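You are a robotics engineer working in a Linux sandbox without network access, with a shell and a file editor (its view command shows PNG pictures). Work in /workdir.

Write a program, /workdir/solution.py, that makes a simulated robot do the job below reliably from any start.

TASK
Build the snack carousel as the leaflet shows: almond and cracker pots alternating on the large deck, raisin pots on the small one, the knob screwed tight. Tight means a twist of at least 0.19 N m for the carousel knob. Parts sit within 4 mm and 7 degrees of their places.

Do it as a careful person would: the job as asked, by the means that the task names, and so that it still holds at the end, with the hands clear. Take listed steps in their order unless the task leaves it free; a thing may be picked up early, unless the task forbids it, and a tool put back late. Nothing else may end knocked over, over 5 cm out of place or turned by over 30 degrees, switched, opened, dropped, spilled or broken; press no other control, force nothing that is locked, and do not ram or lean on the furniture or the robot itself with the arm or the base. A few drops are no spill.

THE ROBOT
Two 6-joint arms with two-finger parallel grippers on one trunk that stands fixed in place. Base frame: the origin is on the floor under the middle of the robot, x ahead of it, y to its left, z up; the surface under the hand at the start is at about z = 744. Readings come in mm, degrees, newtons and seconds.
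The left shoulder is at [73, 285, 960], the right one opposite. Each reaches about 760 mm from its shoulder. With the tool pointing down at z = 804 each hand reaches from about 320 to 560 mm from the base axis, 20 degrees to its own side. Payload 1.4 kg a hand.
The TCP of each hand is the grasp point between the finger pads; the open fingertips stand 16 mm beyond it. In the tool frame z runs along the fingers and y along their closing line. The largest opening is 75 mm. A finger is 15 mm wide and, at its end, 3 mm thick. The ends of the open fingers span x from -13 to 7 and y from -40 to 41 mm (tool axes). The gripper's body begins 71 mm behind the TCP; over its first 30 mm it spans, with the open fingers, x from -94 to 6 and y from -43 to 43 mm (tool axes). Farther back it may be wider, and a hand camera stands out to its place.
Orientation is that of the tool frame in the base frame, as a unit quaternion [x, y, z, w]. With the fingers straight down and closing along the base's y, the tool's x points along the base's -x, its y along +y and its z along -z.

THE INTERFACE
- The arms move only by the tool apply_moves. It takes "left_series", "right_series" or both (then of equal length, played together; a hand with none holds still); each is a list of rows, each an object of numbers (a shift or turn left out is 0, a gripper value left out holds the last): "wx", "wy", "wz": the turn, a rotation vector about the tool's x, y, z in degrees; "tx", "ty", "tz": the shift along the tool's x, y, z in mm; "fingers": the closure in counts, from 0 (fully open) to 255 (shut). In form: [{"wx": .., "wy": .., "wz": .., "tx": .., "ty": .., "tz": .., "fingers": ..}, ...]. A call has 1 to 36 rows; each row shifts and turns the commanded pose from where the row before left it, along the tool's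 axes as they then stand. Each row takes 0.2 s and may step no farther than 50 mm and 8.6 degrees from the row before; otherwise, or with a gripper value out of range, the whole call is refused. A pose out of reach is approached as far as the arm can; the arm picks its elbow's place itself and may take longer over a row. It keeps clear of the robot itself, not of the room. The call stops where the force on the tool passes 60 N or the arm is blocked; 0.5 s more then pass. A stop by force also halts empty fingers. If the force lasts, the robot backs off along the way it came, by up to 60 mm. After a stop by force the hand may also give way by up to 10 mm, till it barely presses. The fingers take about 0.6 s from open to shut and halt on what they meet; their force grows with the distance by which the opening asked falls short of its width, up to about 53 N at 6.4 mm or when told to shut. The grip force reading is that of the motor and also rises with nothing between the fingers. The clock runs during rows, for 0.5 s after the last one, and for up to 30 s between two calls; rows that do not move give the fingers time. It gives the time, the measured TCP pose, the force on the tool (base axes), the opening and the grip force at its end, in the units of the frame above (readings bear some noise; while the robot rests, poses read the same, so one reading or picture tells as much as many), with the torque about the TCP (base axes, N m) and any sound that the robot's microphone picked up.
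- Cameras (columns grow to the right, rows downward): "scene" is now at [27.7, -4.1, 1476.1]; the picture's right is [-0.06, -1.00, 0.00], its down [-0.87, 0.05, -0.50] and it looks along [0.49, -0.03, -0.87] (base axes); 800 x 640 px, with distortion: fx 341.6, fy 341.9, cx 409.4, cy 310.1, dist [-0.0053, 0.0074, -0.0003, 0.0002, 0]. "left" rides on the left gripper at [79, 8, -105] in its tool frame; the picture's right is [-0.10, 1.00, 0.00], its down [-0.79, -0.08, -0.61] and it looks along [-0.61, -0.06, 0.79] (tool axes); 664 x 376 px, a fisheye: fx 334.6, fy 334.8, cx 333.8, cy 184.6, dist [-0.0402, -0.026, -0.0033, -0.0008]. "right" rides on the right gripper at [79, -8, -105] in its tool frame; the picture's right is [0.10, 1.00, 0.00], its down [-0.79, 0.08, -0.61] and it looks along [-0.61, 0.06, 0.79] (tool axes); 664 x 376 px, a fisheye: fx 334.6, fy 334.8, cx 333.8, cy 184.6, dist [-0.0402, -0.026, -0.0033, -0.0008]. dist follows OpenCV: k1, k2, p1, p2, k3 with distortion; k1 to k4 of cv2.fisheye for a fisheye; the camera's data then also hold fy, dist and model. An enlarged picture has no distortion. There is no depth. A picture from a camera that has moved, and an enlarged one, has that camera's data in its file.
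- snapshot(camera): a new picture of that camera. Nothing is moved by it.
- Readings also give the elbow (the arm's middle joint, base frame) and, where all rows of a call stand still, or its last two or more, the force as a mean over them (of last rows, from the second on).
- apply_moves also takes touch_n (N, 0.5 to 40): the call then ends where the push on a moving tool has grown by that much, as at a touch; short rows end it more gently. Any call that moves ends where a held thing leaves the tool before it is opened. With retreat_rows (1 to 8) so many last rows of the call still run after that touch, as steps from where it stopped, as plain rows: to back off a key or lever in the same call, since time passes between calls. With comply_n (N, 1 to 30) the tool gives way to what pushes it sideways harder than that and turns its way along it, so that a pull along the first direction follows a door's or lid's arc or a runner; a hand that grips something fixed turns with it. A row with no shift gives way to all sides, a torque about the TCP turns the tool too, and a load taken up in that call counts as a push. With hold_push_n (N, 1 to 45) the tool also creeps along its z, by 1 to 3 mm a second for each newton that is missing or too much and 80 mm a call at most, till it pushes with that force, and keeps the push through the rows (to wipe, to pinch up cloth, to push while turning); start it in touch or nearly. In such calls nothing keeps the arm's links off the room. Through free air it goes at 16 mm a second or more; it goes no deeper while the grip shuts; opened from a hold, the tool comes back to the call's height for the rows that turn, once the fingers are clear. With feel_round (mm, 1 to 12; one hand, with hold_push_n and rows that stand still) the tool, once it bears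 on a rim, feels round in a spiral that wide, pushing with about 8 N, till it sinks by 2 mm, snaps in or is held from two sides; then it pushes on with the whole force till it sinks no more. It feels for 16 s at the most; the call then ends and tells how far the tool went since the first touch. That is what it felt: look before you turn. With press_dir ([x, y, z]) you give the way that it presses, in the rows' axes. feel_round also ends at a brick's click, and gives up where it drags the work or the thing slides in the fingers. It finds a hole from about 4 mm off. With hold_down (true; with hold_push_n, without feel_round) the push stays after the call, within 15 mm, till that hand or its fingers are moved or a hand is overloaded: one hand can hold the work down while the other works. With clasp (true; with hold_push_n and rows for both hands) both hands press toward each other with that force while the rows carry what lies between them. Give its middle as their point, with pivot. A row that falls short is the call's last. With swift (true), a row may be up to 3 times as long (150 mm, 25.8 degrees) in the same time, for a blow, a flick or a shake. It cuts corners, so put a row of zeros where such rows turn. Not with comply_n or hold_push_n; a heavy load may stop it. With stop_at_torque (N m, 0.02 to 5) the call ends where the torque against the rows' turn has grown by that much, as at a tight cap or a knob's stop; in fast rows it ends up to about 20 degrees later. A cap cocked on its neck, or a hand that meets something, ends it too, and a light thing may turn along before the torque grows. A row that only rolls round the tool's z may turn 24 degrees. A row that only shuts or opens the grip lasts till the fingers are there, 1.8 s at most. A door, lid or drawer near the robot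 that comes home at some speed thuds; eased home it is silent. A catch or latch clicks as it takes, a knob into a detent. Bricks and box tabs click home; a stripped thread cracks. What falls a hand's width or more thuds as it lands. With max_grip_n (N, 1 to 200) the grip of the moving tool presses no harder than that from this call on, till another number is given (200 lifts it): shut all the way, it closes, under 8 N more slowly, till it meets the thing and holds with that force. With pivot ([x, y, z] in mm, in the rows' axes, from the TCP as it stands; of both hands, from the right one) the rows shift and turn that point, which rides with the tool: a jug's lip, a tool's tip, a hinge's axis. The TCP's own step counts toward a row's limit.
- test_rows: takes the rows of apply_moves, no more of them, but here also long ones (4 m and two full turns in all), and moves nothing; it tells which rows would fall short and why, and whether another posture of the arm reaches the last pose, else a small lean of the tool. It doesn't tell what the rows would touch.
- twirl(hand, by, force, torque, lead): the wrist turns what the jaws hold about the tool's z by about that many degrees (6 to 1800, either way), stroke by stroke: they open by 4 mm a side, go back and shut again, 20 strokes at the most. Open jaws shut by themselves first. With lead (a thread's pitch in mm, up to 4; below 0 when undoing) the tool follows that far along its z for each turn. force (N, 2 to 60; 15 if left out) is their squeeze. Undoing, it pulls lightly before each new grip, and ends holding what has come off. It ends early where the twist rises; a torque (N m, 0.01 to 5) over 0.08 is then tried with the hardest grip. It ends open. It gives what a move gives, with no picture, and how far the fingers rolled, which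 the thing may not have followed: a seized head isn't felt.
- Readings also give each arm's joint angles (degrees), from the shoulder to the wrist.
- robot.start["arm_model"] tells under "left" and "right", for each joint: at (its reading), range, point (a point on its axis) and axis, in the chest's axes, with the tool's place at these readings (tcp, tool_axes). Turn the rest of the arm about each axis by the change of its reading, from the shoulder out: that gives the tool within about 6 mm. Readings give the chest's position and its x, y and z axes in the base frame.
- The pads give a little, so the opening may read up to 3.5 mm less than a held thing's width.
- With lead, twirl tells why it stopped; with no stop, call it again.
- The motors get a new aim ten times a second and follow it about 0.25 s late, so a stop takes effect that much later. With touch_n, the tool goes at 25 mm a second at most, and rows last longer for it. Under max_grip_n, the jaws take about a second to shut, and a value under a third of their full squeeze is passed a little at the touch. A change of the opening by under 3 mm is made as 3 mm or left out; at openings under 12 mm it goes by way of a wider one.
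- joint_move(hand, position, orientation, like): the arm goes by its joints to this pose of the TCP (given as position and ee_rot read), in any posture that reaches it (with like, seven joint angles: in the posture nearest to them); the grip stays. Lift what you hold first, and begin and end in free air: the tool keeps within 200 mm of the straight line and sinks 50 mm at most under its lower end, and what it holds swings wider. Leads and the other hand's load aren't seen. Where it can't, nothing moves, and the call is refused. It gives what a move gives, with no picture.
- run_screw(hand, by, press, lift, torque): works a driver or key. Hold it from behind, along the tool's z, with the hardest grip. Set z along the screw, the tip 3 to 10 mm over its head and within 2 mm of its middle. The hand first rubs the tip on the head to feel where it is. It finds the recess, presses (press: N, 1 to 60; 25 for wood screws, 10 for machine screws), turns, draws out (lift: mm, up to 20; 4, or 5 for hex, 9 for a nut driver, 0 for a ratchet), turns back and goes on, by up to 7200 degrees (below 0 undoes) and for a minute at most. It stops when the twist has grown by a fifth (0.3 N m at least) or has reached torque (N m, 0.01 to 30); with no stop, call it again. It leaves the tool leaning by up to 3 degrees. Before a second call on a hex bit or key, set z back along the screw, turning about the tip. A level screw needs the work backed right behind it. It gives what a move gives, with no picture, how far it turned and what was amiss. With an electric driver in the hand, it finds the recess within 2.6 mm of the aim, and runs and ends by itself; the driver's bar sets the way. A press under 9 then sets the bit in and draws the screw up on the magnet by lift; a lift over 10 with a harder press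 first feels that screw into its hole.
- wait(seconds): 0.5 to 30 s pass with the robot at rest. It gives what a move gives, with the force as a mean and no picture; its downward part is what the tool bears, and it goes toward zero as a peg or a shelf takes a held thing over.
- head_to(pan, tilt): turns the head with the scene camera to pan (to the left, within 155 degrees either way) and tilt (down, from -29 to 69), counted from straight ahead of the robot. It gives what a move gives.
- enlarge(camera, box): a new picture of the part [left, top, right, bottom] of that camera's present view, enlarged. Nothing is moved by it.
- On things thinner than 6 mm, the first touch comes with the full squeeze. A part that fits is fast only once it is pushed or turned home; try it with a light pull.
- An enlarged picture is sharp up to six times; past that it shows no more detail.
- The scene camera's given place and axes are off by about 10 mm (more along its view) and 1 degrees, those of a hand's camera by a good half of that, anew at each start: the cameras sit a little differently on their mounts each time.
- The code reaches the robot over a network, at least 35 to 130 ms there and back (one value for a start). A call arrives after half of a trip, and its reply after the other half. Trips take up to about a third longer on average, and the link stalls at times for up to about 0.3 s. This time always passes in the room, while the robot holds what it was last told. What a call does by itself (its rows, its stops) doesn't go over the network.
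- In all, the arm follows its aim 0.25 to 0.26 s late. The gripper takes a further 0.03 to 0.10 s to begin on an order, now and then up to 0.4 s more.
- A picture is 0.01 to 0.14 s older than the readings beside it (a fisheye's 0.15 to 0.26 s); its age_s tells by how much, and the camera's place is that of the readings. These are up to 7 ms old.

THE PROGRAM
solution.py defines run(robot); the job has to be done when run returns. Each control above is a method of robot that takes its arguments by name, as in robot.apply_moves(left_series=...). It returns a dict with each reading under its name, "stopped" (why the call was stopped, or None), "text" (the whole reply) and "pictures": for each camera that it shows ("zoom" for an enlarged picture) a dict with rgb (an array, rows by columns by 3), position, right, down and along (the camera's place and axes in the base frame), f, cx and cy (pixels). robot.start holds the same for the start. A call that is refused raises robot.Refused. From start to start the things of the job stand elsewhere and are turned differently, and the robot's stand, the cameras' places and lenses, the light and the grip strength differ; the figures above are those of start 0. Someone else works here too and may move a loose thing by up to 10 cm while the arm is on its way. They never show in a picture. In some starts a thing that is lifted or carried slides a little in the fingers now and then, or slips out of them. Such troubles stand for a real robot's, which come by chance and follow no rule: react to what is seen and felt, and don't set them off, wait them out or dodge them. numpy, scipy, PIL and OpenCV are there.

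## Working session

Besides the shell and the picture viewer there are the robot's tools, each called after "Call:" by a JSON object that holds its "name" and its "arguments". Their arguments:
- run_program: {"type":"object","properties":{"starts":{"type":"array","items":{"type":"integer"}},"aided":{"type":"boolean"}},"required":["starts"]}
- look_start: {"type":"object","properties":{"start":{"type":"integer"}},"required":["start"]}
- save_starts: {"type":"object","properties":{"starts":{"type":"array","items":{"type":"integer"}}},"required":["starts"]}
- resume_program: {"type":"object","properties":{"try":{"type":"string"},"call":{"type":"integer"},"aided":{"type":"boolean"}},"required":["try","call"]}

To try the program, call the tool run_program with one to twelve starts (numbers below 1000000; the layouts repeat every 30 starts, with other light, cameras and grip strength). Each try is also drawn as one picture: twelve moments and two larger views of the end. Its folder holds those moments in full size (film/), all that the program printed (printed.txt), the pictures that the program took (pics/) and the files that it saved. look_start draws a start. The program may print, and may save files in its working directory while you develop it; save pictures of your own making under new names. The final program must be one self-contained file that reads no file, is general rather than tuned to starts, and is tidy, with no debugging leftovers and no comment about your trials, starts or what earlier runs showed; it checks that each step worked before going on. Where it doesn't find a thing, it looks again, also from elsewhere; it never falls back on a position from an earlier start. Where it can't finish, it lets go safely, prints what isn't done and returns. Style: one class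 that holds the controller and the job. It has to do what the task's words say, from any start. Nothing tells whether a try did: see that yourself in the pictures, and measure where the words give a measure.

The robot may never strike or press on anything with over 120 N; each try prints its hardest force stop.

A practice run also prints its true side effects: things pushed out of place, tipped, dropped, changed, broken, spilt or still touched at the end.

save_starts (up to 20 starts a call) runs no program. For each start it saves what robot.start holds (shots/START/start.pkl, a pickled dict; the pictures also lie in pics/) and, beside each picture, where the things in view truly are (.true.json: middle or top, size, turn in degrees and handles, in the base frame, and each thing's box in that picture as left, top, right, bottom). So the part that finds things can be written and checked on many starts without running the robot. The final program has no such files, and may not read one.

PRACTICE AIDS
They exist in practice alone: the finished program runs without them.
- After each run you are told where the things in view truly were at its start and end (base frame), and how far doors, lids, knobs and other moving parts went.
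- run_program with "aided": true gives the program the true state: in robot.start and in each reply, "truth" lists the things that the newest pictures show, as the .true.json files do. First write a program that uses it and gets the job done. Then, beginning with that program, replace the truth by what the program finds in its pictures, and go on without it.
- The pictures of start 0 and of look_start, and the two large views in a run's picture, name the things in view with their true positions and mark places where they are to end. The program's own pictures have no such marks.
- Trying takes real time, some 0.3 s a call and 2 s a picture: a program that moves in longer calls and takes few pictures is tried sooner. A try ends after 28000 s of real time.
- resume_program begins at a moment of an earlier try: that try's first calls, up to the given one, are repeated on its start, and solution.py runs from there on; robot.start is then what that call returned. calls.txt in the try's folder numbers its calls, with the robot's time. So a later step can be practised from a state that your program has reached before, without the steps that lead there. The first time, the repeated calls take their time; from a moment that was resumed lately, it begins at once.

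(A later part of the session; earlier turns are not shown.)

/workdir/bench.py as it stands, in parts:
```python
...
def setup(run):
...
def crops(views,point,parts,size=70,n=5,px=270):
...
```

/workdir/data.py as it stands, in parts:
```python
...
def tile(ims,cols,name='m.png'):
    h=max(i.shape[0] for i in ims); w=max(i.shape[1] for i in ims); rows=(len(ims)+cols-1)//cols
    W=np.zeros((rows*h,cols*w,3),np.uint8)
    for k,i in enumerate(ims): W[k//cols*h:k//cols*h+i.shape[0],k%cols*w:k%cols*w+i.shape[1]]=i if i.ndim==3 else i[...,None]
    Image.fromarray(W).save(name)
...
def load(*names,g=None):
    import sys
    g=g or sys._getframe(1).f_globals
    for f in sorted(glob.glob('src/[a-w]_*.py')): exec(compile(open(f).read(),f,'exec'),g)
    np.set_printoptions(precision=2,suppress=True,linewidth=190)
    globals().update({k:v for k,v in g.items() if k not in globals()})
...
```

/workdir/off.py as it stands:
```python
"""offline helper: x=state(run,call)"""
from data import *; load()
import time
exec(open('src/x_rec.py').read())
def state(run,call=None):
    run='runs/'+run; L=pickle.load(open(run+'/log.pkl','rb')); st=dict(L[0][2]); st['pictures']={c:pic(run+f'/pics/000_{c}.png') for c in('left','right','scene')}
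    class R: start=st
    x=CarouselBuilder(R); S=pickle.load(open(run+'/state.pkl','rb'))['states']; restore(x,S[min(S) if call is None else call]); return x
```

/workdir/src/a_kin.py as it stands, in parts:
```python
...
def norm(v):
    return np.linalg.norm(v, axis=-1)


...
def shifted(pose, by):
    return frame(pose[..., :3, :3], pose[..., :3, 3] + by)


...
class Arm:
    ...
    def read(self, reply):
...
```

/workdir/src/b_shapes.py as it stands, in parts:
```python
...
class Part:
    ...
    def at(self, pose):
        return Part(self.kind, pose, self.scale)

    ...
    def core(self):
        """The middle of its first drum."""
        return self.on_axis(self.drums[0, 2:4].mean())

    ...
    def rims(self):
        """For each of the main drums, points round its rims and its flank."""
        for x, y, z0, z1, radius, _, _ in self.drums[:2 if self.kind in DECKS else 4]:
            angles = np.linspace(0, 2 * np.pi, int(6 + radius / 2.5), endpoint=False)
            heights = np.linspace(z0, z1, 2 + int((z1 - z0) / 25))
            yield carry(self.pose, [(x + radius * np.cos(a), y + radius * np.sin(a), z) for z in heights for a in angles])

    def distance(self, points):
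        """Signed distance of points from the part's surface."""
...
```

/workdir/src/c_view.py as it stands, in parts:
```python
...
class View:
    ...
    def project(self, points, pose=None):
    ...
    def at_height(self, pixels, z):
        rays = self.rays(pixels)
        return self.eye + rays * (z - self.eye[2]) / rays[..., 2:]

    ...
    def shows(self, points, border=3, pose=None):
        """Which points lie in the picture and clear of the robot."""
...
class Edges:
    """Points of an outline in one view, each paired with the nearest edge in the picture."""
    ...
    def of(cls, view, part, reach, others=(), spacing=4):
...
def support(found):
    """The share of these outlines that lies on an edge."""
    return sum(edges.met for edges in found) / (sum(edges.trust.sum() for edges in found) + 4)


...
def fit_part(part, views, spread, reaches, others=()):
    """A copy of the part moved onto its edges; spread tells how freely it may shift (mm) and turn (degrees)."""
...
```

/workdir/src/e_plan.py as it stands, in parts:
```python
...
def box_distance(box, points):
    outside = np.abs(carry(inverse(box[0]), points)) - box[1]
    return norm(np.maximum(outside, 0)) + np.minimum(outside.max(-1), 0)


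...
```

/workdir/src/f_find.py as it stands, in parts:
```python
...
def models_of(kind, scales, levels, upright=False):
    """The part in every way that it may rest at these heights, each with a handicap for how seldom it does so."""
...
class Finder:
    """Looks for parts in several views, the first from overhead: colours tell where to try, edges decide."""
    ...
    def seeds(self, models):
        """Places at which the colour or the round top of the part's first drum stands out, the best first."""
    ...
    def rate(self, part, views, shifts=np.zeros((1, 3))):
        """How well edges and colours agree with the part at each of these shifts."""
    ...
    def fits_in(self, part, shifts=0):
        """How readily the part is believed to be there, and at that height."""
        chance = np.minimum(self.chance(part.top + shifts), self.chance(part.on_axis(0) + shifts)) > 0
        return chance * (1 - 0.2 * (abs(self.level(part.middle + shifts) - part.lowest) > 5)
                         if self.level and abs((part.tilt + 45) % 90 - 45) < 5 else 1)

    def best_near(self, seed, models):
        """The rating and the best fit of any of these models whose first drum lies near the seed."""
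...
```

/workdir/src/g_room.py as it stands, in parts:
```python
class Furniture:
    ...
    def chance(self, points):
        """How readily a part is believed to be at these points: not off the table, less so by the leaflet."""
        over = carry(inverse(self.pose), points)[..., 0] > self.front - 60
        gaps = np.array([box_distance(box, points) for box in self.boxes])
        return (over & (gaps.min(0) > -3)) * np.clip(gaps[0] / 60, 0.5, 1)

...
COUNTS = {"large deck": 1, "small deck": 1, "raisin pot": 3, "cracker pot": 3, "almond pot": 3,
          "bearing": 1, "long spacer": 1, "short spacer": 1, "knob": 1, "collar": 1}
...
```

View /workdir/runs/029_start141/film.png

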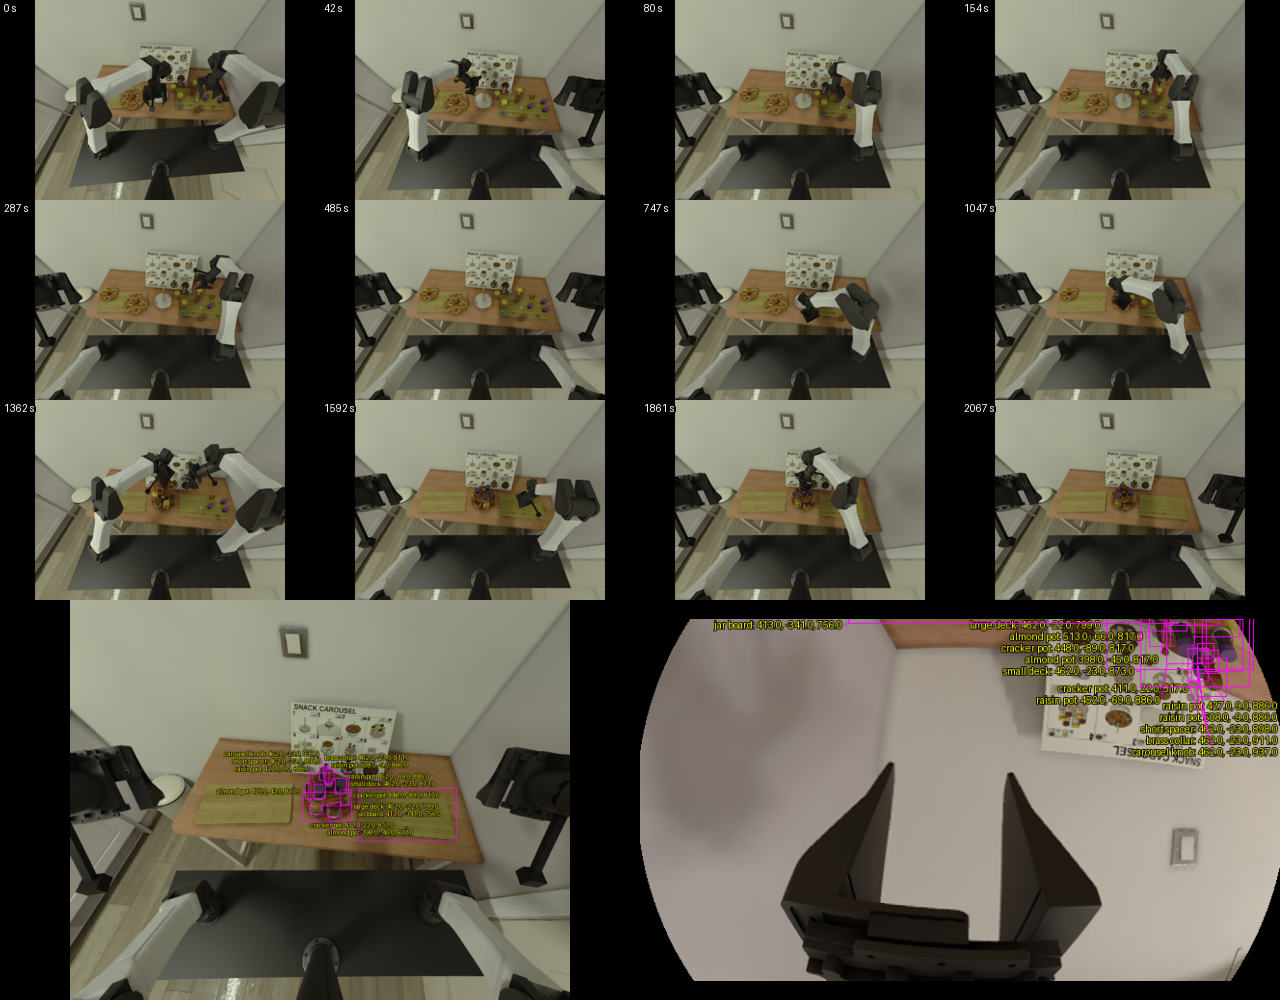

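```bash
cd /workdir && sed -n '1,/^STEP/p' runs/029_start141/printed.txt | cut -c1-200; echo; sed -n '98,122p;305,340p' runs/029_start145/printed.txt | cut -c1-170; python3 - <<'E'
import glob,re,numpy as np
for run in sorted(glob.glob('runs/02[789]*')):
    t=open(run+'/printed.txt').read()
    z=[float(m.split()[-1]) for g,m in re.findall(r'stroke gap (\S+) turned \S+ \[.*?\] \[(.*?)\]',t) if float(g)>4.2]
    w=re.findall(r'wrench \d+ \[(.*?)\]',t)
    if z: print(run[5:],'free %.0f sd %.0f max %.0f'%(np.mean(z),np.std(z),max(z)),'| last',w[-1], re.findall(r'strokes (\w+ \S+ \d+)',t)[-1])
E
```

```text
  find foot 0.64/0*
  find large deck 0.99/0*
  find small deck 0.90/0*
  find raisin pot 1.02/0* 1.02/0* 1.01/0*
  find cracker pot 0.96/0* 0.74/0 0.96/0*
  find almond pot 0.83/0 0.76/0 0.52/0
calib 7 8 0.9736463648815443
calib 11 19 0.9715512379346435
  find raisin pot 1.19/0* 1.17/0* 1.08/0*
  find cracker pot 1.10/0* 1.04/13* 1.07/0*
  find almond pot 0.96/0* 0.90/14* 0.55/82 0.69/16 0.55/177 0.67/58
  find bearing 0.93/0*
  find long spacer 0.85/0
  find short spacer 0.94/0*
  find knob 1.00/0*
  find collar 1.14/0*
  find almond pot 0.67/58
  find long spacer 0.85/0*
  find almond pot 0.67/58*
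supports large  0.87 small  0.83 raisin 0.87 raisin 0.88 raisin 0.86 cracke 0.84 cracke 0.83 cracke 0.85 almond 0.84 almond 0.85 bearin 0.88 short  0.87 knob 0.82 collar 0.89
  find almond pot 0.53/44
  find long spacer 0.81/0
  find almond pot 0.53/44
  find long spacer 0.81/0*
  find almond pot 0.53/44
  find almond pot 0.52/19
  find long spacer 0.80/0
  find almond pot 0.52/19
  find long spacer 0.80/0*
  find almond pot 0.52/19
  find almond pot 0.54/177 0.52/0
  find long spacer 0.78/0
  find almond pot 0.54/177 0.52/0
  find long spacer 0.78/0*
  find almond pot 0.54/177 0.52/0
STEP bearing 0 call 123 t 290.3

   hold 248+0.67/0.6 251-0.54/0.4 245+0.87/0.7 [-1.6 -0.1  0.2] [ 0.  -6.3 -0. ]
   peck [-0.6 -0.5] [-0.2 -0.2 -3.4]
   peck [-0.6 -0.5] [-0.2 -0.4 -4. ]
   turn 45 of 58 share -0.1 [-3.1  2.9  3.3]
   see 265 + almond pot 0.12/0.95 [-16.6   7.3  -0.1] low 0.12 almond pot
   sits 0.12 off 2.6 tilt 0.3
   see 268 + almond pot 0.11/0.93 [-0.5 -0.1 -0.2] low 0.11 almond pot
   see 271 + almond pot 0.30/0.93 [-1.1  2.   0.2] low 0.30 almond pot
   see 274 + almond pot 0.27/0.94 [-0.2 -0.4 -0.7] low 0.27 almond pot
   sits 0.21 off 2.9 tilt 0.3
Trouble (pot): the almond pot does not sit at its place
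STEP pot 1 call 274 t 558.6
   see 283 + foot 0.75/0.26 [0.1 0.4 0.5] 
   see 286 + foot 0.59/0.04 [ 1.1 -1.  -0.2] 
   see 289 + foot 0.67/0.09 [0.  0.1 0.1] low 0.56 cracker pot
   see 292 + foot 0.81/0.26 [-0.6  0.6 -0. ] 
   see 296 + foot 0.80/0.13 [-0.  -0.2  0.3] 
  find almond pot 0.55/0
  find almond pot 0.59/178 0.58/177 0.94/0*
 plan left almond pot [540. -21. 813.] tilt 0 lean -40 hold 0 cost 3.3 take 2.4 stops 0 seat
   see 300 + almond pot 0.82/0.96 [ 2.7  1.  -0.2] 
  closed 45.1/45.8 [0.4 0.4 0.7]
   see 313 + raisin pot 0.00/0.00 [-0.4 -0.  -0.4] 
   see 316 + raisin pot 0.00/0.00 [-0.4 -0.1 -0.2] 
   see 310 + cracker pot 0.75/0.23 [ 0.  -0.5 -0.4] 
   stroke gap 6.9 turned 128 [-0.3 -0.1 -3.6  0.   0.3  0.1] [-22.  21.   3.] [-3.7 -0.7  6.3] 35.1
   knob 781 0.82 [ 0.1  0.  -0.1] gap 6.3
   knob 784 0.83 [-0.5 -0.1  0.1] gap 6.4
   stroke gap 6.4 turned 128 [-0.3 -0.5  0.1 -0.3  0.3  0.3] [-12.  15.  -1.] [-0.6 -0.4  5.8] 35.1
   knob 793 0.85 [-0.3 -0.1  0. ] gap 5.9
   stroke gap 5.9 turned 128 [ 0.1  0.1 -5.9  0.5  0.1  0.5] [-23.  19.   2.] [-1.5 -0.5  4.8] 35.1
   stroke gap 5.4 turned 128 [-1.1 -1.1 -1.7  0.   0.3 -0.1] [-21.   2.   3.] [-4.1  1.3  6.5] 35.1
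   knob 808 0.85 [-0.1  0.5  0.1] gap 5.0
   knob 811 0.84 [-0.5  0.5  0.3] gap 5.2
   stroke gap 5.2 turned 128 [ 0.3 -0.5 -3.3  0.2 -0.2  0.3] [-16.   2.   4.] [-1.8 -0.4  7.1] 34.8
   knob 820 0.86 [ 0.1  0.  -0.1] gap 4.6
   stroke gap 4.6 turned 128 [ 0.2 -0.7 -1.7 -0.4  0.1  0.2] [-17.  37.   3.] [-3.6 -0.3  6.4] 35.5
   stroke gap 4.1 turned 128 [-0.1  2.1 -0.2  0.  -0.1  0.1] [-4.  2.  1.] [-6.1  0.5  7.1] 35.1
   knob 835 0.80 [-0.6  1.   0.1] gap 3.7
   knob 838 0.85 [-0.3  0.7  0. ] gap 3.7
   stroke gap 3.7 turned 128 [ 0.6 -0.9 -1.1 -0.2 -0.5  0.5] [-10.  21.   2.] [-1.  -0.7  6.5] 35.1
   knob 847 0.85 [ 0.1 -0.   0.1] gap 3.3
   !! call 851 stopped in row 34 (left hand): the torque grew by the amount asked; the commanded pose is  [567.7, 39.1, 937.2] [213.2, -338.6, 1166.4] 1656.5
Trouble (tightening): that is out of the arm's reach
STEP None 1 call 857 t 1662.2
   turned by -90 0.3169889167511817 0.7201767659986056
   turned by 30 0.32741972129544 0.7742884839427789
   strokes left 120.0 60.00000000000001
   knob 866 0.82 [ 1.4  0.2 -0.7] gap 2.6
   knob 869 0.82 [-0.  -0.2 -0.1] gap 2.5
   knob 872 0.83 [ 0.2 -0.   0.3] gap 2.8
   !! call 875 stopped in row 2 (left hand): the torque grew by the amount asked; the commanded pose is n [566.0, 30.4, 937.3] [213.2, -338.5, 1166.4] 1694.0
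      wrench 8 [22. 25. 26. 26. 28. 41. 66.] [-0.1  0.3  1.6  0.  -0.7  1.2]
   stroke gap 2.8 turned 16 [-0.1  0.3  1.6  0.  -0.7  1.2] [24. 45. 66.] [ 3.8 -4.5  7.9] 35.1
   knob 888 0.85 [-0.6  1.8  0.2] gap 2.8
   turned by -2 0.6417258357427387 0.7818181853759452
   turned by -2 0.6260721764408136 0.7624383524603702
The carousel is built and its knob is tight.
                                                                                                                                                                          
END t 1712.0 real 2722 cpu 209
027_start122 free 3 sd 4 max 9 | last 28. 22. 32. 36. 32. 41. 41. 38. right 135.0 50
027_start123 free 3 sd 3 max 8 | last 16. 16. 26. 20. 22. 31. 31. 36. left 127.5 45
027_start124 free 6 sd 3 max 10 | last 23. 30. 30. 35. 29. 43. 54. right 135.0 45
027_start127 free 5 sd 3 max 10 | last 26. 29. 33. 38. 26. 37. 38. 40. right 135.0 54
027_start139 free 4 sd 5 max 22 | last 77. 64. right 142.5 50
027_start140 free 2 sd 3 max 9 | last 22. 24. 26. 28. 35. 33. 23. 25. left 135.0 60
027_start143 free 4 sd 4 max 8 | last 23. 20. 28. 27. 34. 34. 35. 27. left 142.5 29
028_start121 free 5 sd 3 max 10 | last 20. 24. 22. 29. 29. 36. 32. 30. right 135.0 50
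028_start128 free 3 sd 3 max 8 | last 18. 24. 19. 35. 28. 39. 27. 27. left 127.5 50
028_start129 free 4 sd 3 max 10 | last 29. 29. 29. 26. 35. 40. 38. 42. right 135.0 50
028_start131 free 2 sd 4 max 9 | last 37. 22. 23. 37. 39. 17. 30. 43. left 127.5 54
028_start132 free 4 sd 4 max 7 | last 36. 48. 41. right 150.0 29
028_start133 free 1 sd 2 max 5 | last 25. 29. 29. 29. 39. 19. 34. 44. left 135.0 60
028_start134 free 3 sd 3 max 8 | last 25. 26. 29. 35. 35. 28. 40. 44. left 150.0 40
028_start135 free 6 sd 2 max 8 | last 21. 22. 32. 30. 36. 38. 32. 40. right 150.0 29
029_start137 free 3 sd 4 max 8 | last 38. 31. 30. 32. 57. left 142.5 45
029_start138 free 2 sd 3 max 6 | last 21. 26. 30. 27. 29. 50. 29. 42. left 150.0 34
029_start141 free 5 sd 3 max 9 | last 20. 23. 31. 23. 25. 27. 31. 39. right 150.0 29
029_start144 free 2 sd 4 max 9 | last 38. 44. 40. 27. 30. 30. 35. 36. right 135.0 65
029_start145 free 3 sd 2 max 7 | last 22. 25. 26. 26. 28. 41. 66. left 120.0 60
029_start147 free 5 sd 2 max 8 | last 21. 22. 21. 22. 33. 27. 33. 34. right 142.5 40
029_start148 free 5 sd 2 max 8 | last  29.  24.  28.  28.  30.  31.  39. -10. left 142.5 25
029_start149 free 5 sd 3 max 8 | last 18. 23. 26. 29. 29. 34. 40. 31. right 150.0 9
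```

```bash
cd /workdir && grep -nE "STEP|find|plan" runs/029_start141/printed.txt | sed -n '32,100p' | cut -c1-160; cat findtest.py; cat bench.py
```

```text
35:  find almond pot 0.54/177 0.52/0
36:STEP bearing 0 call 123 t 290.3
42:  find almond pot 0.50/17
43:  find almond pot 0.50/17
44:  find almond pot 0.50/17
53:  find almond pot 0.53/13
54:  find almond pot 0.53/13
55:  find almond pot 0.53/13
60:  find almond pot 0.53/13
61:  find almond pot 0.53/13
62:  find almond pot 0.53/13
63: plan left bearing [ 342. -167.  754.] tilt 0 lean -55 hold 3 cost 5.9 take 4.4 stops 0 seat
80:STEP large deck 0 call 218 t 545.7
86:  find almond pot 0.53/43
87:  find almond pot 0.53/43
88:  find almond pot 0.53/43
97:  find almond pot 0.53/43
98:  find almond pot 0.53/43
99:  find almond pot 0.53/43
104:  find almond pot 
105:  find almond pot 
106:  find almond pot 
107: plan right cracker pot [ 510. -129.  769.] tilt 0 lean 0 hold 0 cost 6.7 take 1.4 stops 1 (array([320., -90., 769.]), array([0., 0., 1.]))
115: plan left large deck [432. 213. 767.] tilt 0 lean 35 hold 0 cost 3.8 take 2.7 stops 0 seat
133:STEP pot 0 call 336 t 838.1
139:  find almond pot 0.63/48 0.51/14 0.50/97
140:  find almond pot 0.63/48 0.51/14 0.50/97
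141:  find almond pot 0.63/48* 0.51/14 0.50/97
142: plan right almond pot [ 453. -292.  778.] tilt 0 lean 5 hold 0 cost 2.6 take 2.0 stops 0 seat
156:STEP pot 0 call 385 t 966.9
157: plan right cracker pot [318. -89. 769.] tilt 0 lean 0 hold 0 cost 2.0 take 1.5 stops 0 seat
168:STEP pot 0 call 413 t 1025.2
169: plan right almond pot [ 294. -290.  774.] tilt 15 lean 0 hold 0 cost 2.5 take 2.0 stops 0 seat
180:STEP pot 0 call 444 t 1086.7
181: plan right cracker pot [ 420. -178.  778.] tilt 0 lean 0 hold 0 cost 2.1 take 1.7 stops 0 seat
192:STEP pot 0 call 470 t 1147.2
193: plan right almond pot [ 562. -201.  775.] tilt 49 lean -70 hold 0 cost 3.9 take 3.4 stops 0 seat
205:STEP pot 0 call 507 t 1211.3
206: plan right cracker pot [ 541. -327.  773.] tilt 14 lean -25 hold 0 cost 3.6 take 2.8 stops 0 seat
216:STEP long spacer 0 call 539 t 1264.4
217: plan right long spacer [ 540. -250.  759.] tilt 0 lean 15 hold 1 cost 3.8 take 2.7 stops 0 seat
232:STEP small deck 0 call 573 t 1325.3
233: plan left small deck [511. 462. 765.] tilt 0 lean -30 hold 1 cost 4.6 take 4.0 stops 0 seat
247:STEP pot 0 call 606 t 1387.6
248: plan right raisin pot [ 404. -390.  771.] tilt 0 lean 0 hold 0 cost 2.8 take 2.1 stops 0 seat
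259:STEP pot 0 call 637 t 1451.2
260: plan right raisin pot [ 375. -507.  771.] tilt 0 lean 0 hold 0 cost 3.3 take 2.5 stops 0 seat
271:STEP pot 0 call 668 t 1511.7
272: plan right raisin pot [ 446. -516.  771.] tilt 0 lean 5 hold 0 cost 3.5 take 2.8 stops 0 seat
284:STEP short spacer 0 call 700 t 1583.6
285: plan right short spacer [ 392. -321.  758.] tilt 0 lean -15 hold 1 cost 5.0 take 2.9 stops 0 seat
297:STEP collar 0 call 728 t 1635.0
298: plan right collar [ 327. -440.  754.] tilt 0 lean 15 hold 2 cost 4.9 take 3.6 stops 0 seat
310:STEP knob 0 call 760 t 1692.3
311: plan right knob [ 491. -428.  768.] tilt 0 lean -25 hold 0 cost 3.6 take 3.0 stops 0 seat
322:STEP None 0 call 789 t 1751.0
"""findtest.py RUN... : replays the survey of recorded runs"""
import sys,time; from data import *; load()
def recorded(run,upto=None):
    L=pickle.load(open(run+'/log.pkl','rb')); F=pics(run)[3:]; st=dict(L[0][2]); st['pictures']={c:pic(run+f'/pics/000_{c}.png') for c in('left','right','scene')}
    class R: start=st
    x=CarouselBuilder(R); V={'scene':[],'left':[],'right':[]}; i=0
    for n,(name,k,r) in list(enumerate(L))[1:upto]:
        for a in x.arms:
            if a.side+'_position' in r: a.read(r)
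        if r['pictures']:
            c=k['camera']; p=pic(F[i]); i+=1
            if c!='scene': a=getattr(x,c); p=View(p,a); p.pose=a.camera(p)[0]; p.block_fingers(); p.n=n
            V[c].append(p)
    return x,V
def compare(S,s):
    T=truth(s%30); out=[]
    P=[(p,min([t for t in T if KIND.get(t['name'],t['name'])==p.kind] or T,key=lambda t:norm(np.array(t['centre'])-p.middle))) for p in S.loose]
    A=np.array([p.middle for p,t in P]); B=np.array([t['centre'] for p,t in P]); w=np.ones(len(A))
    for _ in range(6):
        a,b=np.average(A,0,w),np.average(B,0,w); R=Rotation.align_vectors(A-a,B-b,w)[0]; D=A-a-R.apply(B-b); w=1/(1+norm(D)**2/4)**2
    return 'med %.1f '%np.median(norm(D))+' '.join('%s%s/%d(%d)'%(p.kind,d.round(),p.tilt,t['tilt']) for (p,t),d in zip(P,D) if norm(d)>3 or min(abs(p.tilt-t['tilt']),abs(180-p.tilt-t['tilt']))>5)+' missing %s'%S.missing()
if __name__=='__main__':
  for run in [r for a in sys.argv[1:] for r in sorted(glob.glob('runs/'+a))]:
    end=min(pickle.load(open(run+'/state.pkl','rb'))['states'] or [10**6]); x,V=recorded(run,end+1); t=time.time(); W=dict(V)
    x.call=lambda*a,**k:0; x.clear_view=x.look_again=lambda:0; x.overhead_view=lambda:overhead(V['scene'][:3]); x.tour=lambda arm,*a,**k:W.pop(arm.side,[])
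    x.survey(0,57); s=int(run.split('start')[1])
    print(run,'%.0fs scale %.4f (%.4f)'%(time.time()-t,x.scene.scale,true_scale(truth(s%30))),compare(x.scene,s))
    for a in x.arms: print(a.errors)
"""helpers: surveyed state + its views + truth in the believed frame"""
from findtest import *; from off import state
import off
for k,v in vars(off).items():
    if not k.startswith('__'): globals()[k]=v
import findtest; vars(findtest).update({k:v for k,v in vars(off).items() if not k.startswith('__')})
def setup(run):
    x=state(run); end=min(pickle.load(open('runs/'+run+'/state.pkl','rb'))['states']); y,V=recorded('runs/'+run,end+1); S=x.scene
    top=overhead(V['scene'][:3]); top.carrier=S.head; top.pose=S.head.pose; views=[top]
    for a in x.arms:
        for v in V[a.side]:
            v.carrier=a; v.pose=a.camera(v)[0]; v.block_fingers(); match_white(v,top); views.append(v)
    T=truth(int(run.split('start')[1])%30)
    P=[(p,min([t for t in T if KIND.get(t['name'],t['name'])==p.kind] or T,key=lambda t:norm(np.array(t['centre'])-p.middle))) for p in S.loose]
    A=np.array([p.middle for p,t in P]); B=np.array([t['centre'] for p,t in P]); w=np.ones(len(A))
    for _ in range(6):
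        a,b=np.average(A,0,w),np.average(B,0,w); R=Rotation.align_vectors(A-a,B-b,w)[0]; D=A-a-R.apply(B-b); w=1/(1+norm(D)**2/4)**2
    T=[dict(t,kind=KIND.get(t['name'],t['name']),at=a+R.apply(np.array(t['centre'])-b)) for t in T]
    return x,views,[t for t in T if t['kind'] in COUNTS]
def crops(views,point,parts,size=70,n=5,px=270):
    ims=[]
    for v in [views[0],*sorted([v for v in views[1:] if v.shows(point[None],25)[0]],key=lambda v:norm(v.eye-point))][:n]:
        c=v.project(point); k=px/(2*size*v.pixels_per_mm(point)); M=np.array([[k,0,px/2-k*c[0]],[0,k,px/2-k*c[1]]]); im=cv2.warpAffine(np.clip(v.rgb,0,255).astype(np.uint8),M,(px,px),flags=cv2.INTER_CUBIC)
        for p in parts:
            if p.distance(point)<size:
                for u in Edges.of(v,p,0,parts).pixels: cv2.circle(im,tuple((M@[*u,1]).round().astype(int).tolist()),1,(0,255,255),-1)
        ims.append(im)
    return ims+[ims[0]*0]*(n-len(ims))
```

```bash
cd /workdir && export OMP_NUM_THREADS=1 OPENBLAS_NUM_THREADS=1 && cat > t.py <<'E'
from bench import *
x,views,T=setup('029_start141'); S=x.scene
y=state('029_start141',470); pot=[p for p in y.scene.loose if p.kind=='almond pot'][0]
print(pot.middle,pot.axis,pot.lowest,[ (t['at'],t['tilt']) for t in T if t['kind']=='almond pot'])
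f=Finder(views,S.parts,S.furniture.chance,S.furniture.level)
fit=fit_part(pot,views,[8,8,3,10,10,10],(5,3,2,2),S.parts); print(fit.middle,fit.axis,fit.lowest)
print('rate',f.rate(fit,views),[ '%.2f/%.1f'%(f.rate(fit,[v])[0],Edges.of(v,fit,0,S.parts).share_in_view) for v in views]); print('fits_in',f.fits_in(fit),S.furniture.chance(fit.core),box_distance(S.furniture.boxes[0],np.vstack(list(fit.rims()))).min())
print('support',support([Edges.of(v,fit,3,S.parts) for v in views]))
M=models_of('almond pot',[S.scale],S.levels)
for s in itertools.islice(f.seeds(M),12):
    r,p=f.best_near(s,M); print(s,'%.2f'%r,p.middle,p.axis)
print(fit.core); r,p=f.best_near(fit.core,M); print('%.2f'%r,p.middle,p.axis)
tile(crops(views,pot.middle,[])+crops(views,pot.middle,S.parts+[fit]),5)
E
python3 t.py
```

```text
[ 562.2 -200.6  774.7] [ 0.7 -0.1  0.7] 738.4585331654135 [(array([ 283.9, -287.6,  769.5]), 0), (array([ 452.9, -292.1,  777.3]), 0), (array([ 554.1, -200.2,  772.1]), 12)]
[ 559.6 -201.4  775.8] [ 0.8 -0.1  0.7] 739.6769280657699
rate [0.7] ['0.66/1.0', '0.00/0.0', '0.35/0.9', '0.00/0.0', '0.00/0.0', '0.38/1.0', '0.41/0.6', '0.75/1.0', '0.62/1.0', '0.00/0.1', '0.53/1.0', '0.00/0.0', '0.00/0.0', '0.66/0.6', '0.00/0.0', '0.51/0.7', '0.58/0.4', '0.74/1.0', '0.63/0.9', '0.60/1.0', '0.55/1.0', '0.51/0.6', '0.22/0.5', '0.48/1.0', '0.57/1.0', '0.24/0.1', '0.48/1.0', '0.00/0.0', '0.00/0.0', '0.00/0.0', '0.00/0.0', '0.00/0.0', '0.57/0.6', '0.00/0.0', '0.57/1.0', '0.60/1.0', '0.05/0.8', '0.50/1.0', '0.55/1.0']
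fits_in 1 0.5062019428648247 6.407089693847794
support 0.725204755295117
[ 556. -196.  800.] 0.46 [ 549.3 -198.   769.1] [0. 0. 1.]
[ 540. -280.  792.] 0.45 [ 576.  -301.8  762.4] [ 0.1  1.  -0. ]
[520. -84. 760.] 0.35 [537.1 -98.2 764.4] [-0.9  0.5  0.1]
[ 532. -208.  776.] 0.42 [ 556.7 -188.3  772. ] [-0.4 -0.8  0.4]
[ 560. -156.  800.] 0.44 [ 553.9 -157.4  772.5] [-0.3 -0.   1. ]
[ 480. -100.  776.] 0.54 [ 510.5 -130.3  769.2] [ 0. -0. -1.]
[ 528. -284.  752.] 0.40 [ 551.7 -282.9  765.9] [-1.  0.  0.]
[ 516. -476.  760.] 0.44 [ 494.1 -432.2  772.9] [-0.2  0.2  1. ]
[ 536. -160.  776.] -0.03 [ 506.9 -131.   769.6] [0.2 0.  1. ]
[ 388. -536.  744.] 0.46 [ 368.6 -508.8  777.3] [-0. -0.  1.]
[ 472. -168.  800.] 0.43 [ 502.5 -127.5  765.8] [-0.  -1.  -0.1]
[ 320. -332.  760.] 0.41 [ 297.9 -296.8  774.3] [-0.3  0.2  0.9]
[ 577.1 -203.7  791.1]
0.48 [ 552.2 -200.7  767.3] [0. 0. 1.]
```

View /workdir/m.png

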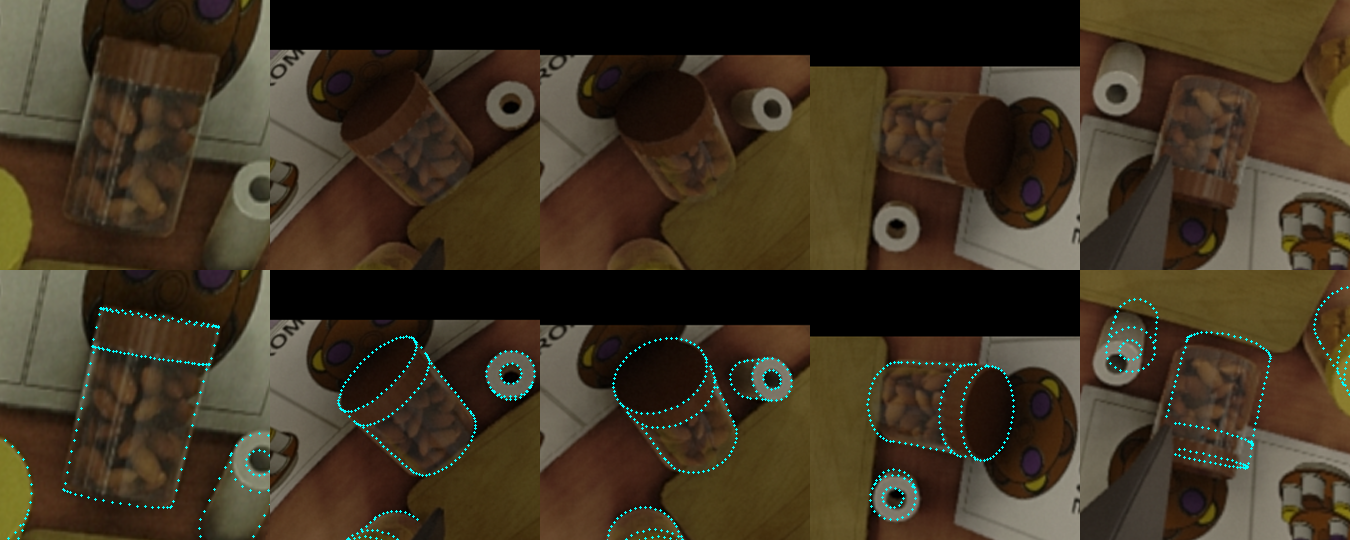

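```bash
cd /workdir && export OMP_NUM_THREADS=1 OPENBLAS_NUM_THREADS=1 && cat > sep.py <<'E'
from bench import *
out=[]
for run in sys.argv[2:]:
    x,views,T=setup(run); S=x.scene
    views=[views[0]]+[v for v in views[1:] if S.fit([v],S.parts)>0.45]
    true=list(S.loose)
    if '141' in run:
        true+=[fit_part(p,views,[8,8,3,10,10,10],(5,3,2,2),S.parts) for p in state(run,470).scene.loose if p.kind=='almond pot']
    for kind in list(COUNTS)[2:]:
        own=[p for p in true if p.kind==kind]; f=Finder(views,[S.foot]+true,S.furniture.chance,S.furniture.level)
        M=models_of(kind,[S.scale],S.levels)
        def near(seed):
            around = seed + np.mgrid[-20:21:20, -20:21:20, -20:21:20].reshape(3, -1).T
            return [views[0], *sorted(views[1:], key=lambda view: -view.shows(around).mean() / norm(view.eye - seed))[:4]]
        def row(p,label,r):
            V=near(p.core); out.append((run,kind,label,r,f.rate(p,V)[0],f.rate(p,views)[0],support([Edges.of(v,p,3,f.known) for v in V]),support([Edges.of(v,p,3,f.known) for v in views]),p.tilt,p.middle))
        for p in own: row(fit_part(p,near(p.core),[2,2,1,2,2,2],(2,2),f.known) if 0 else p,1,0)
        for s in itertools.islice(f.seeds(M),6):
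            r,p=f.best_near(s,M)
            if r>0.4 and all(o.distance(p.middle) > 0.3 * min(p.radius, p.height) for o in f.known): row(p,0,r)
    pickle.dump(out,open('sep%s.pkl'%sys.argv[1],'wb'))
E
(timeout 570 python3 sep.py 1 029_start141 029_start145 029_start147 029_start138 028_start132 028_start129 > /tmp/s1.txt 2>&1 &); timeout 570 python3 sep.py 2 027_start140 029_start144 029_start148 029_start149 028_start131 028_start135 2>&1 | tail; tail /tmp/s1.txt
```

```text
(no output)
```

```bash
cd /workdir && sleep 30; python3 - <<'E'
import pickle,numpy as np
np.set_printoptions(precision=0,suppress=True)
R=pickle.load(open('sep1.pkl','rb'))+pickle.load(open('sep2.pkl','rb')); print(len({r[0] for r in R}))
f=lambda r:print(r[0],r[1],r[2],'r %.2f near %.2f all %.2f | sup near %.2f all %.2f tilt %d'%r[3:9],r[9])
print('true, low'); [f(r) for r in sorted([r for r in R if r[2]],key=lambda r:r[4])[:14]]
print('true, low sup'); [f(r) for r in sorted([r for r in R if r[2]],key=lambda r:r[7])[:6]]
print('false, high'); [f(r) for r in sorted([r for r in R if not r[2]],key=lambda r:-r[3])[:10]]
print('false, high sup'); [f(r) for r in sorted([r for r in R if not r[2]],key=lambda r:-r[7])[:8]]
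E
```

```text
12
true, low
029_start141 almond pot 1 r 0.00 near 0.69 all 0.71 | sup near 0.72 all 0.73 tilt 49 [ 560. -201.  776.]
029_start141 long spacer 1 r 0.00 near 0.75 all 0.80 | sup near 0.76 all 0.81 tilt 0 [ 537. -250.  759.]
027_start140 short spacer 1 r 0.00 near 0.79 all 0.81 | sup near 0.83 all 0.82 tilt 86 [449.  -5. 754.]
027_start140 almond pot 1 r 0.00 near 0.79 all 0.80 | sup near 0.78 all 0.79 tilt 42 [677. -92. 779.]
029_start138 long spacer 1 r 0.00 near 0.85 all 0.81 | sup near 0.88 all 0.84 tilt 0 [571. -52. 759.]
029_start141 almond pot 1 r 0.00 near 0.85 all 0.91 | sup near 0.60 all 0.70 tilt 0 [ 453. -292.  778.]
029_start145 knob 1 r 0.00 near 0.85 all 0.84 | sup near 0.74 all 0.78 tilt 0 [ 460. -448.  768.]
028_start129 almond pot 1 r 0.00 near 0.86 all 0.87 | sup near 0.72 all 0.72 tilt 18 [ 605. -142.  777.]
029_start141 short spacer 1 r 0.00 near 0.88 all 0.81 | sup near 0.75 all 0.79 tilt 0 [ 390. -320.  758.]
029_start144 long spacer 1 r 0.00 near 0.89 all 0.90 | sup near 0.93 all 0.92 tilt 0 [ 433. -149.  759.]
029_start141 cracker pot 1 r 0.00 near 0.89 all 1.00 | sup near 0.58 all 0.71 tilt 13 [ 539. -328.  773.]
029_start145 long spacer 1 r 0.00 near 0.89 all 0.86 | sup near 0.88 all 0.87 tilt 90 [ 391. -225.  752.]
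028_start129 long spacer 1 r 0.00 near 0.90 all 0.80 | sup near 0.88 all 0.86 tilt 90 [424. -86. 753.]
029_start147 almond pot 1 r 0.00 near 0.90 all 0.87 | sup near 0.76 all 0.78 tilt 19 [ 616. -224.  772.]
true, low sup
029_start141 almond pot 1 r 0.00 near 0.85 all 0.91 | sup near 0.60 all 0.70 tilt 0 [ 453. -292.  778.]
029_start141 cracker pot 1 r 0.00 near 0.89 all 1.00 | sup near 0.58 all 0.71 tilt 13 [ 539. -328.  773.]
028_start129 almond pot 1 r 0.00 near 0.86 all 0.87 | sup near 0.72 all 0.72 tilt 18 [ 605. -142.  777.]
029_start141 almond pot 1 r 0.00 near 0.69 all 0.71 | sup near 0.72 all 0.73 tilt 49 [ 560. -201.  776.]
027_start140 almond pot 1 r 0.00 near 0.98 all 0.98 | sup near 0.75 all 0.75 tilt 9 [ 549. -362.  779.]
029_start141 cracker pot 1 r 0.00 near 0.95 all 1.05 | sup near 0.71 all 0.75 tilt 0 [ 511. -130.  769.]
false, high
028_start135 short spacer 0 r 0.64 near 0.66 all 0.66 | sup near 0.65 all 0.65 tilt 85 [501. 672. 751.]
028_start135 long spacer 0 r 0.53 near 0.55 all 0.55 | sup near 0.54 all 0.54 tilt 94 [505. 660. 751.]
028_start132 almond pot 0 r 0.50 near 0.54 all 0.49 | sup near 0.43 all 0.43 tilt 91 [ 554. -239.  769.]
028_start131 collar 0 r 0.49 near 0.53 all 0.54 | sup near 0.48 all 0.50 tilt 32 [549.  84. 752.]
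027_start140 collar 0 r 0.48 near 0.52 all 0.55 | sup near 0.42 all 0.46 tilt 34 [ 464. -161.  749.]
028_start132 collar 0 r 0.47 near 0.51 all 0.60 | sup near 0.49 all 0.59 tilt 35 [436.  72. 749.]
029_start144 collar 0 r 0.47 near 0.52 all 0.42 | sup near 0.39 all 0.35 tilt 35 [ 596. -157.  748.]
028_start132 collar 0 r 0.47 near 0.47 all 0.44 | sup near 0.29 all 0.27 tilt 0 [ 464. -179.  753.]
029_start141 knob 0 r 0.46 near 0.46 all 0.42 | sup near 0.29 all 0.30 tilt 0 [ 539. -285.  759.]
029_start144 short spacer 0 r 0.46 near 0.48 all 0.45 | sup near 0.52 all 0.54 tilt 84 [657. 116. 764.]
false, high sup
028_start135 short spacer 0 r 0.64 near 0.66 all 0.66 | sup near 0.65 all 0.65 tilt 85 [501. 672. 751.]
028_start132 collar 0 r 0.47 near 0.51 all 0.60 | sup near 0.49 all 0.59 tilt 35 [436.  72. 749.]
028_start135 long spacer 0 r 0.53 near 0.55 all 0.55 | sup near 0.54 all 0.54 tilt 94 [505. 660. 751.]
029_start144 short spacer 0 r 0.46 near 0.48 all 0.45 | sup near 0.52 all 0.54 tilt 84 [657. 116. 764.]
029_start147 short spacer 0 r 0.46 near 0.51 all 0.54 | sup near 0.50 all 0.53 tilt 35 [684.  60. 756.]
029_start148 short spacer 0 r 0.42 near 0.47 all 0.46 | sup near 0.52 all 0.53 tilt 34 [619.  62. 758.]
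028_start131 short spacer 0 r 0.45 near 0.51 all 0.50 | sup near 0.53 all 0.51 tilt 29 [645.  40. 757.]
028_start131 collar 0 r 0.49 near 0.53 all 0.54 | sup near 0.48 all 0.50 tilt 32 [549.  84. 752.]
```

```bash
cd /workdir && export OMP_NUM_THREADS=1 OPENBLAS_NUM_THREADS=1 && cat > t.py <<'E'
from bench import *
x,views,T=setup('029_start141'); S=x.scene
print(['%.2f'%S.fit([v],S.parts) for v in views]); print([getattr(v,'n',0) for v in views])
y=state('029_start141',470); pot=[p for p in y.scene.loose if p.kind=='almond pot'][0]
self=Finder(views,S.parts,S.furniture.chance,S.furniture.level)
models=models_of('almond pot',[S.scale],S.levels)
for seed in np.array([[556,-196,800],pot.core]):
        above = self.views[0]
        around = seed + np.mgrid[-20:21:20, -20:21:20, -20:21:20].reshape(3, -1).T
        V = [above, *sorted(self.views[1:], key=lambda view: -view.shows(around).mean() / norm(view.eye - seed))[:4]]; print([v.n for v in V[1:]])
        shifts = np.mgrid[-42:43:3, -42:43:3, :1].reshape(3, -1).T
        shifts = shifts[norm(shifts) < models[0][0].radius + 3]
        tried, fits = [], []
        for model, handicap in models:
            part = model.at(shifted(model.pose, above.at_height(above.project(seed), model.core[2]) - model.core))
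            ratings = self.rate(part, V, shifts) * self.fits_in(part, shifts)
            tried.append((ratings.max() - handicap, part.at(shifted(part.pose, shifts[ratings.argmax()])), handicap))
        for r, part, handicap in sorted(tried, key=lambda entry: -entry[0])[:12]:
            s='%.2f %s %s'%(r,part.middle,part.axis)
            for _ in range(3):
                part = fit_part(part, V, [8, 8, 3, 10, 10, 10] if handicap else [8, 8, 1, 0, 0, 10], (5, 3, 2, 2), self.known); s+=' %.2f/%d'%(self.rate(part, V)[0],part.tilt)
            print(s,part.middle,part.axis)
E
python3 t.py
```

```text
['0.91', '0.82', '0.89', '0.88', '0.78', '0.82', '0.84', '0.82', '0.77', '0.70', '0.76', '0.65', '0.68', '0.89', '0.87', '0.61', '0.72', '0.85', '0.83', '0.77', '0.70', '0.68', '0.46', '0.87', '0.80', '0.76', '0.71', '0.64', '0.76', '0.61', '0.82', '0.85', '0.77', '0.37', '0.73', '0.71', '0.46', '0.86', '0.85']
[0, 10, 13, 16, 19, 22, 25, 28, 32, 35, 38, 41, 44, 47, 50, 53, 56, 59, 62, 65, 68, 71, 74, 77, 80, 83, 86, 89, 92, 95, 98, 101, 104, 107, 111, 114, 117, 120, 123]
[32, 38, 123, 117]
0.43 [ 549.8 -198.2  769.1] [0. 0. 1.] 0.46/0 0.46/0 0.46/0 [ 549.  -198.1  768.5] [0. 0. 1.]
0.41 [ 560.7 -202.9  774.4] [0.3 0.  1. ] 0.47/16 0.48/16 0.47/16 [ 562.2 -202.9  773.4] [0.3 0.1 1. ]
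0.40 [ 557.2 -188.8  772.1] [-0.5 -0.8  0.4] 0.50/64 0.51/63 0.51/63 [ 556.4 -189.9  770.1] [-0.4 -0.8  0.4]
0.39 [ 556.3 -199.9  774.4] [-0.3  0.   1. ] 0.46/18 0.47/17 0.47/18 [ 556.5 -200.1  771.9] [-0.3  0.   1. ]
0.38 [ 554.3 -201.8  774.4] [-0.2  0.2  1. ] 0.44/17 0.44/17 0.43/17 [ 557.5 -201.7  771.2] [-0.2  0.2  1. ]
0.38 [ 563.  -203.7  776.7] [0.7 0.  0.7] 0.58/44 0.63/47 0.62/48 [ 559.7 -201.5  776.4] [ 0.7 -0.1  0.7]
0.37 [ 562.7 -204.8  774.4] [0.2 0.2 1. ] 0.44/15 0.47/15 0.47/15 [ 563.1 -203.3  772.2] [0.3 0.1 1. ]
0.36 [ 551.3 -201.1  774.4] [-0.2 -0.2  1. ] 0.42/16 0.42/17 0.41/18 [ 552.9 -203.7  773.7] [-0.3 -0.2  0.9]
0.36 [ 546.5 -196.1  774.4] [-0.  -0.3  1. ] 0.43/17 0.44/17 0.44/19 [ 547.1 -195.2  769.1] [ 0.  -0.3  0.9]
0.36 [ 562.7 -198.1  774.4] [ 0.2 -0.2  1. ] 0.43/15 0.44/15 0.46/15 [ 563.4 -201.1  771.9] [ 0.3 -0.1  1. ]
0.35 [ 546.5 -206.8  774.4] [0.  0.3 1. ] 0.39/19 0.40/21 0.40/22 [ 548.8 -207.9  773.7] [-0.1  0.4  0.9]
0.35 [ 566.2 -211.8  763.3] [0. 1. 0.] 0.42/89 0.41/89 0.41/89 [ 564.9 -212.4  762.3] [0.1 1.  0. ]
[32, 86, 120, 68]
0.45 [ 553.7 -202.4  769.1] [0. 0. 1.] 0.45/0 0.45/0 0.45/0 [ 553.8 -201.8  768.9] [-0. -0.  1.]
0.43 [ 552.5 -201.2  774.4] [0.3 0.  1. ] 0.48/16 0.47/15 0.48/15 [ 553.4 -201.4  772.5] [ 0.3 -0.   1. ]
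0.42 [ 551.5 -199.4  774.4] [ 0.2 -0.2  1. ] 0.44/16 0.44/16 0.46/17 [ 552.  -199.5  774.2] [ 0.2 -0.2  1. ]
0.41 [ 553.3 -197.4  774.4] [-0.  -0.3  1. ] 0.45/15 0.46/13 0.47/10 [ 552.4 -198.6  774.1] [ 0.  -0.2  1. ]
0.41 [ 560.9 -202.   776.7] [0.7 0.  0.7] 0.64/45 0.68/49 0.68/49 [ 559.  -201.4  777. ] [ 0.7 -0.1  0.7]
0.40 [ 555.1 -199.4  774.4] [-0.2 -0.2  1. ] 0.42/16 0.43/15 0.44/15 [ 556.6 -199.4  774.1] [-0.2 -0.1  1. ]
0.40 [ 557.1 -201.2  774.4] [-0.3  0.   1. ] 0.49/17 0.49/19 0.48/20 [ 559.9 -200.6  768.3] [-0.3 -0.   0.9]
0.39 [ 553.3 -208.   774.4] [0.  0.3 1. ] 0.46/19 0.46/20 0.46/20 [ 553.6 -211.1  772.7] [0.  0.3 0.9]
0.37 [ 555.1 -206.   774.4] [-0.2  0.2  1. ] 0.44/18 0.43/19 0.44/20 [ 558.4 -205.6  773.5] [-0.3  0.2  0.9]
0.37 [ 552.5 -186.4  776.7] [-0.  -0.7  0.7] 0.51/41 0.51/41 0.51/41 [ 553.  -186.5  773.4] [-0.  -0.7  0.8]
0.37 [ 548.5 -206.   774.4] [0.2 0.2 1. ] 0.45/16 0.46/17 0.48/19 [ 551.9 -210.3  771.7] [0.1 0.3 0.9]
0.36 [ 568.  -202.   776.7] [-0.7  0.   0.7] 0.47/41 0.46/41 0.46/41 [ 568. -201.  777.] [-0.7 -0.1  0.7]
```

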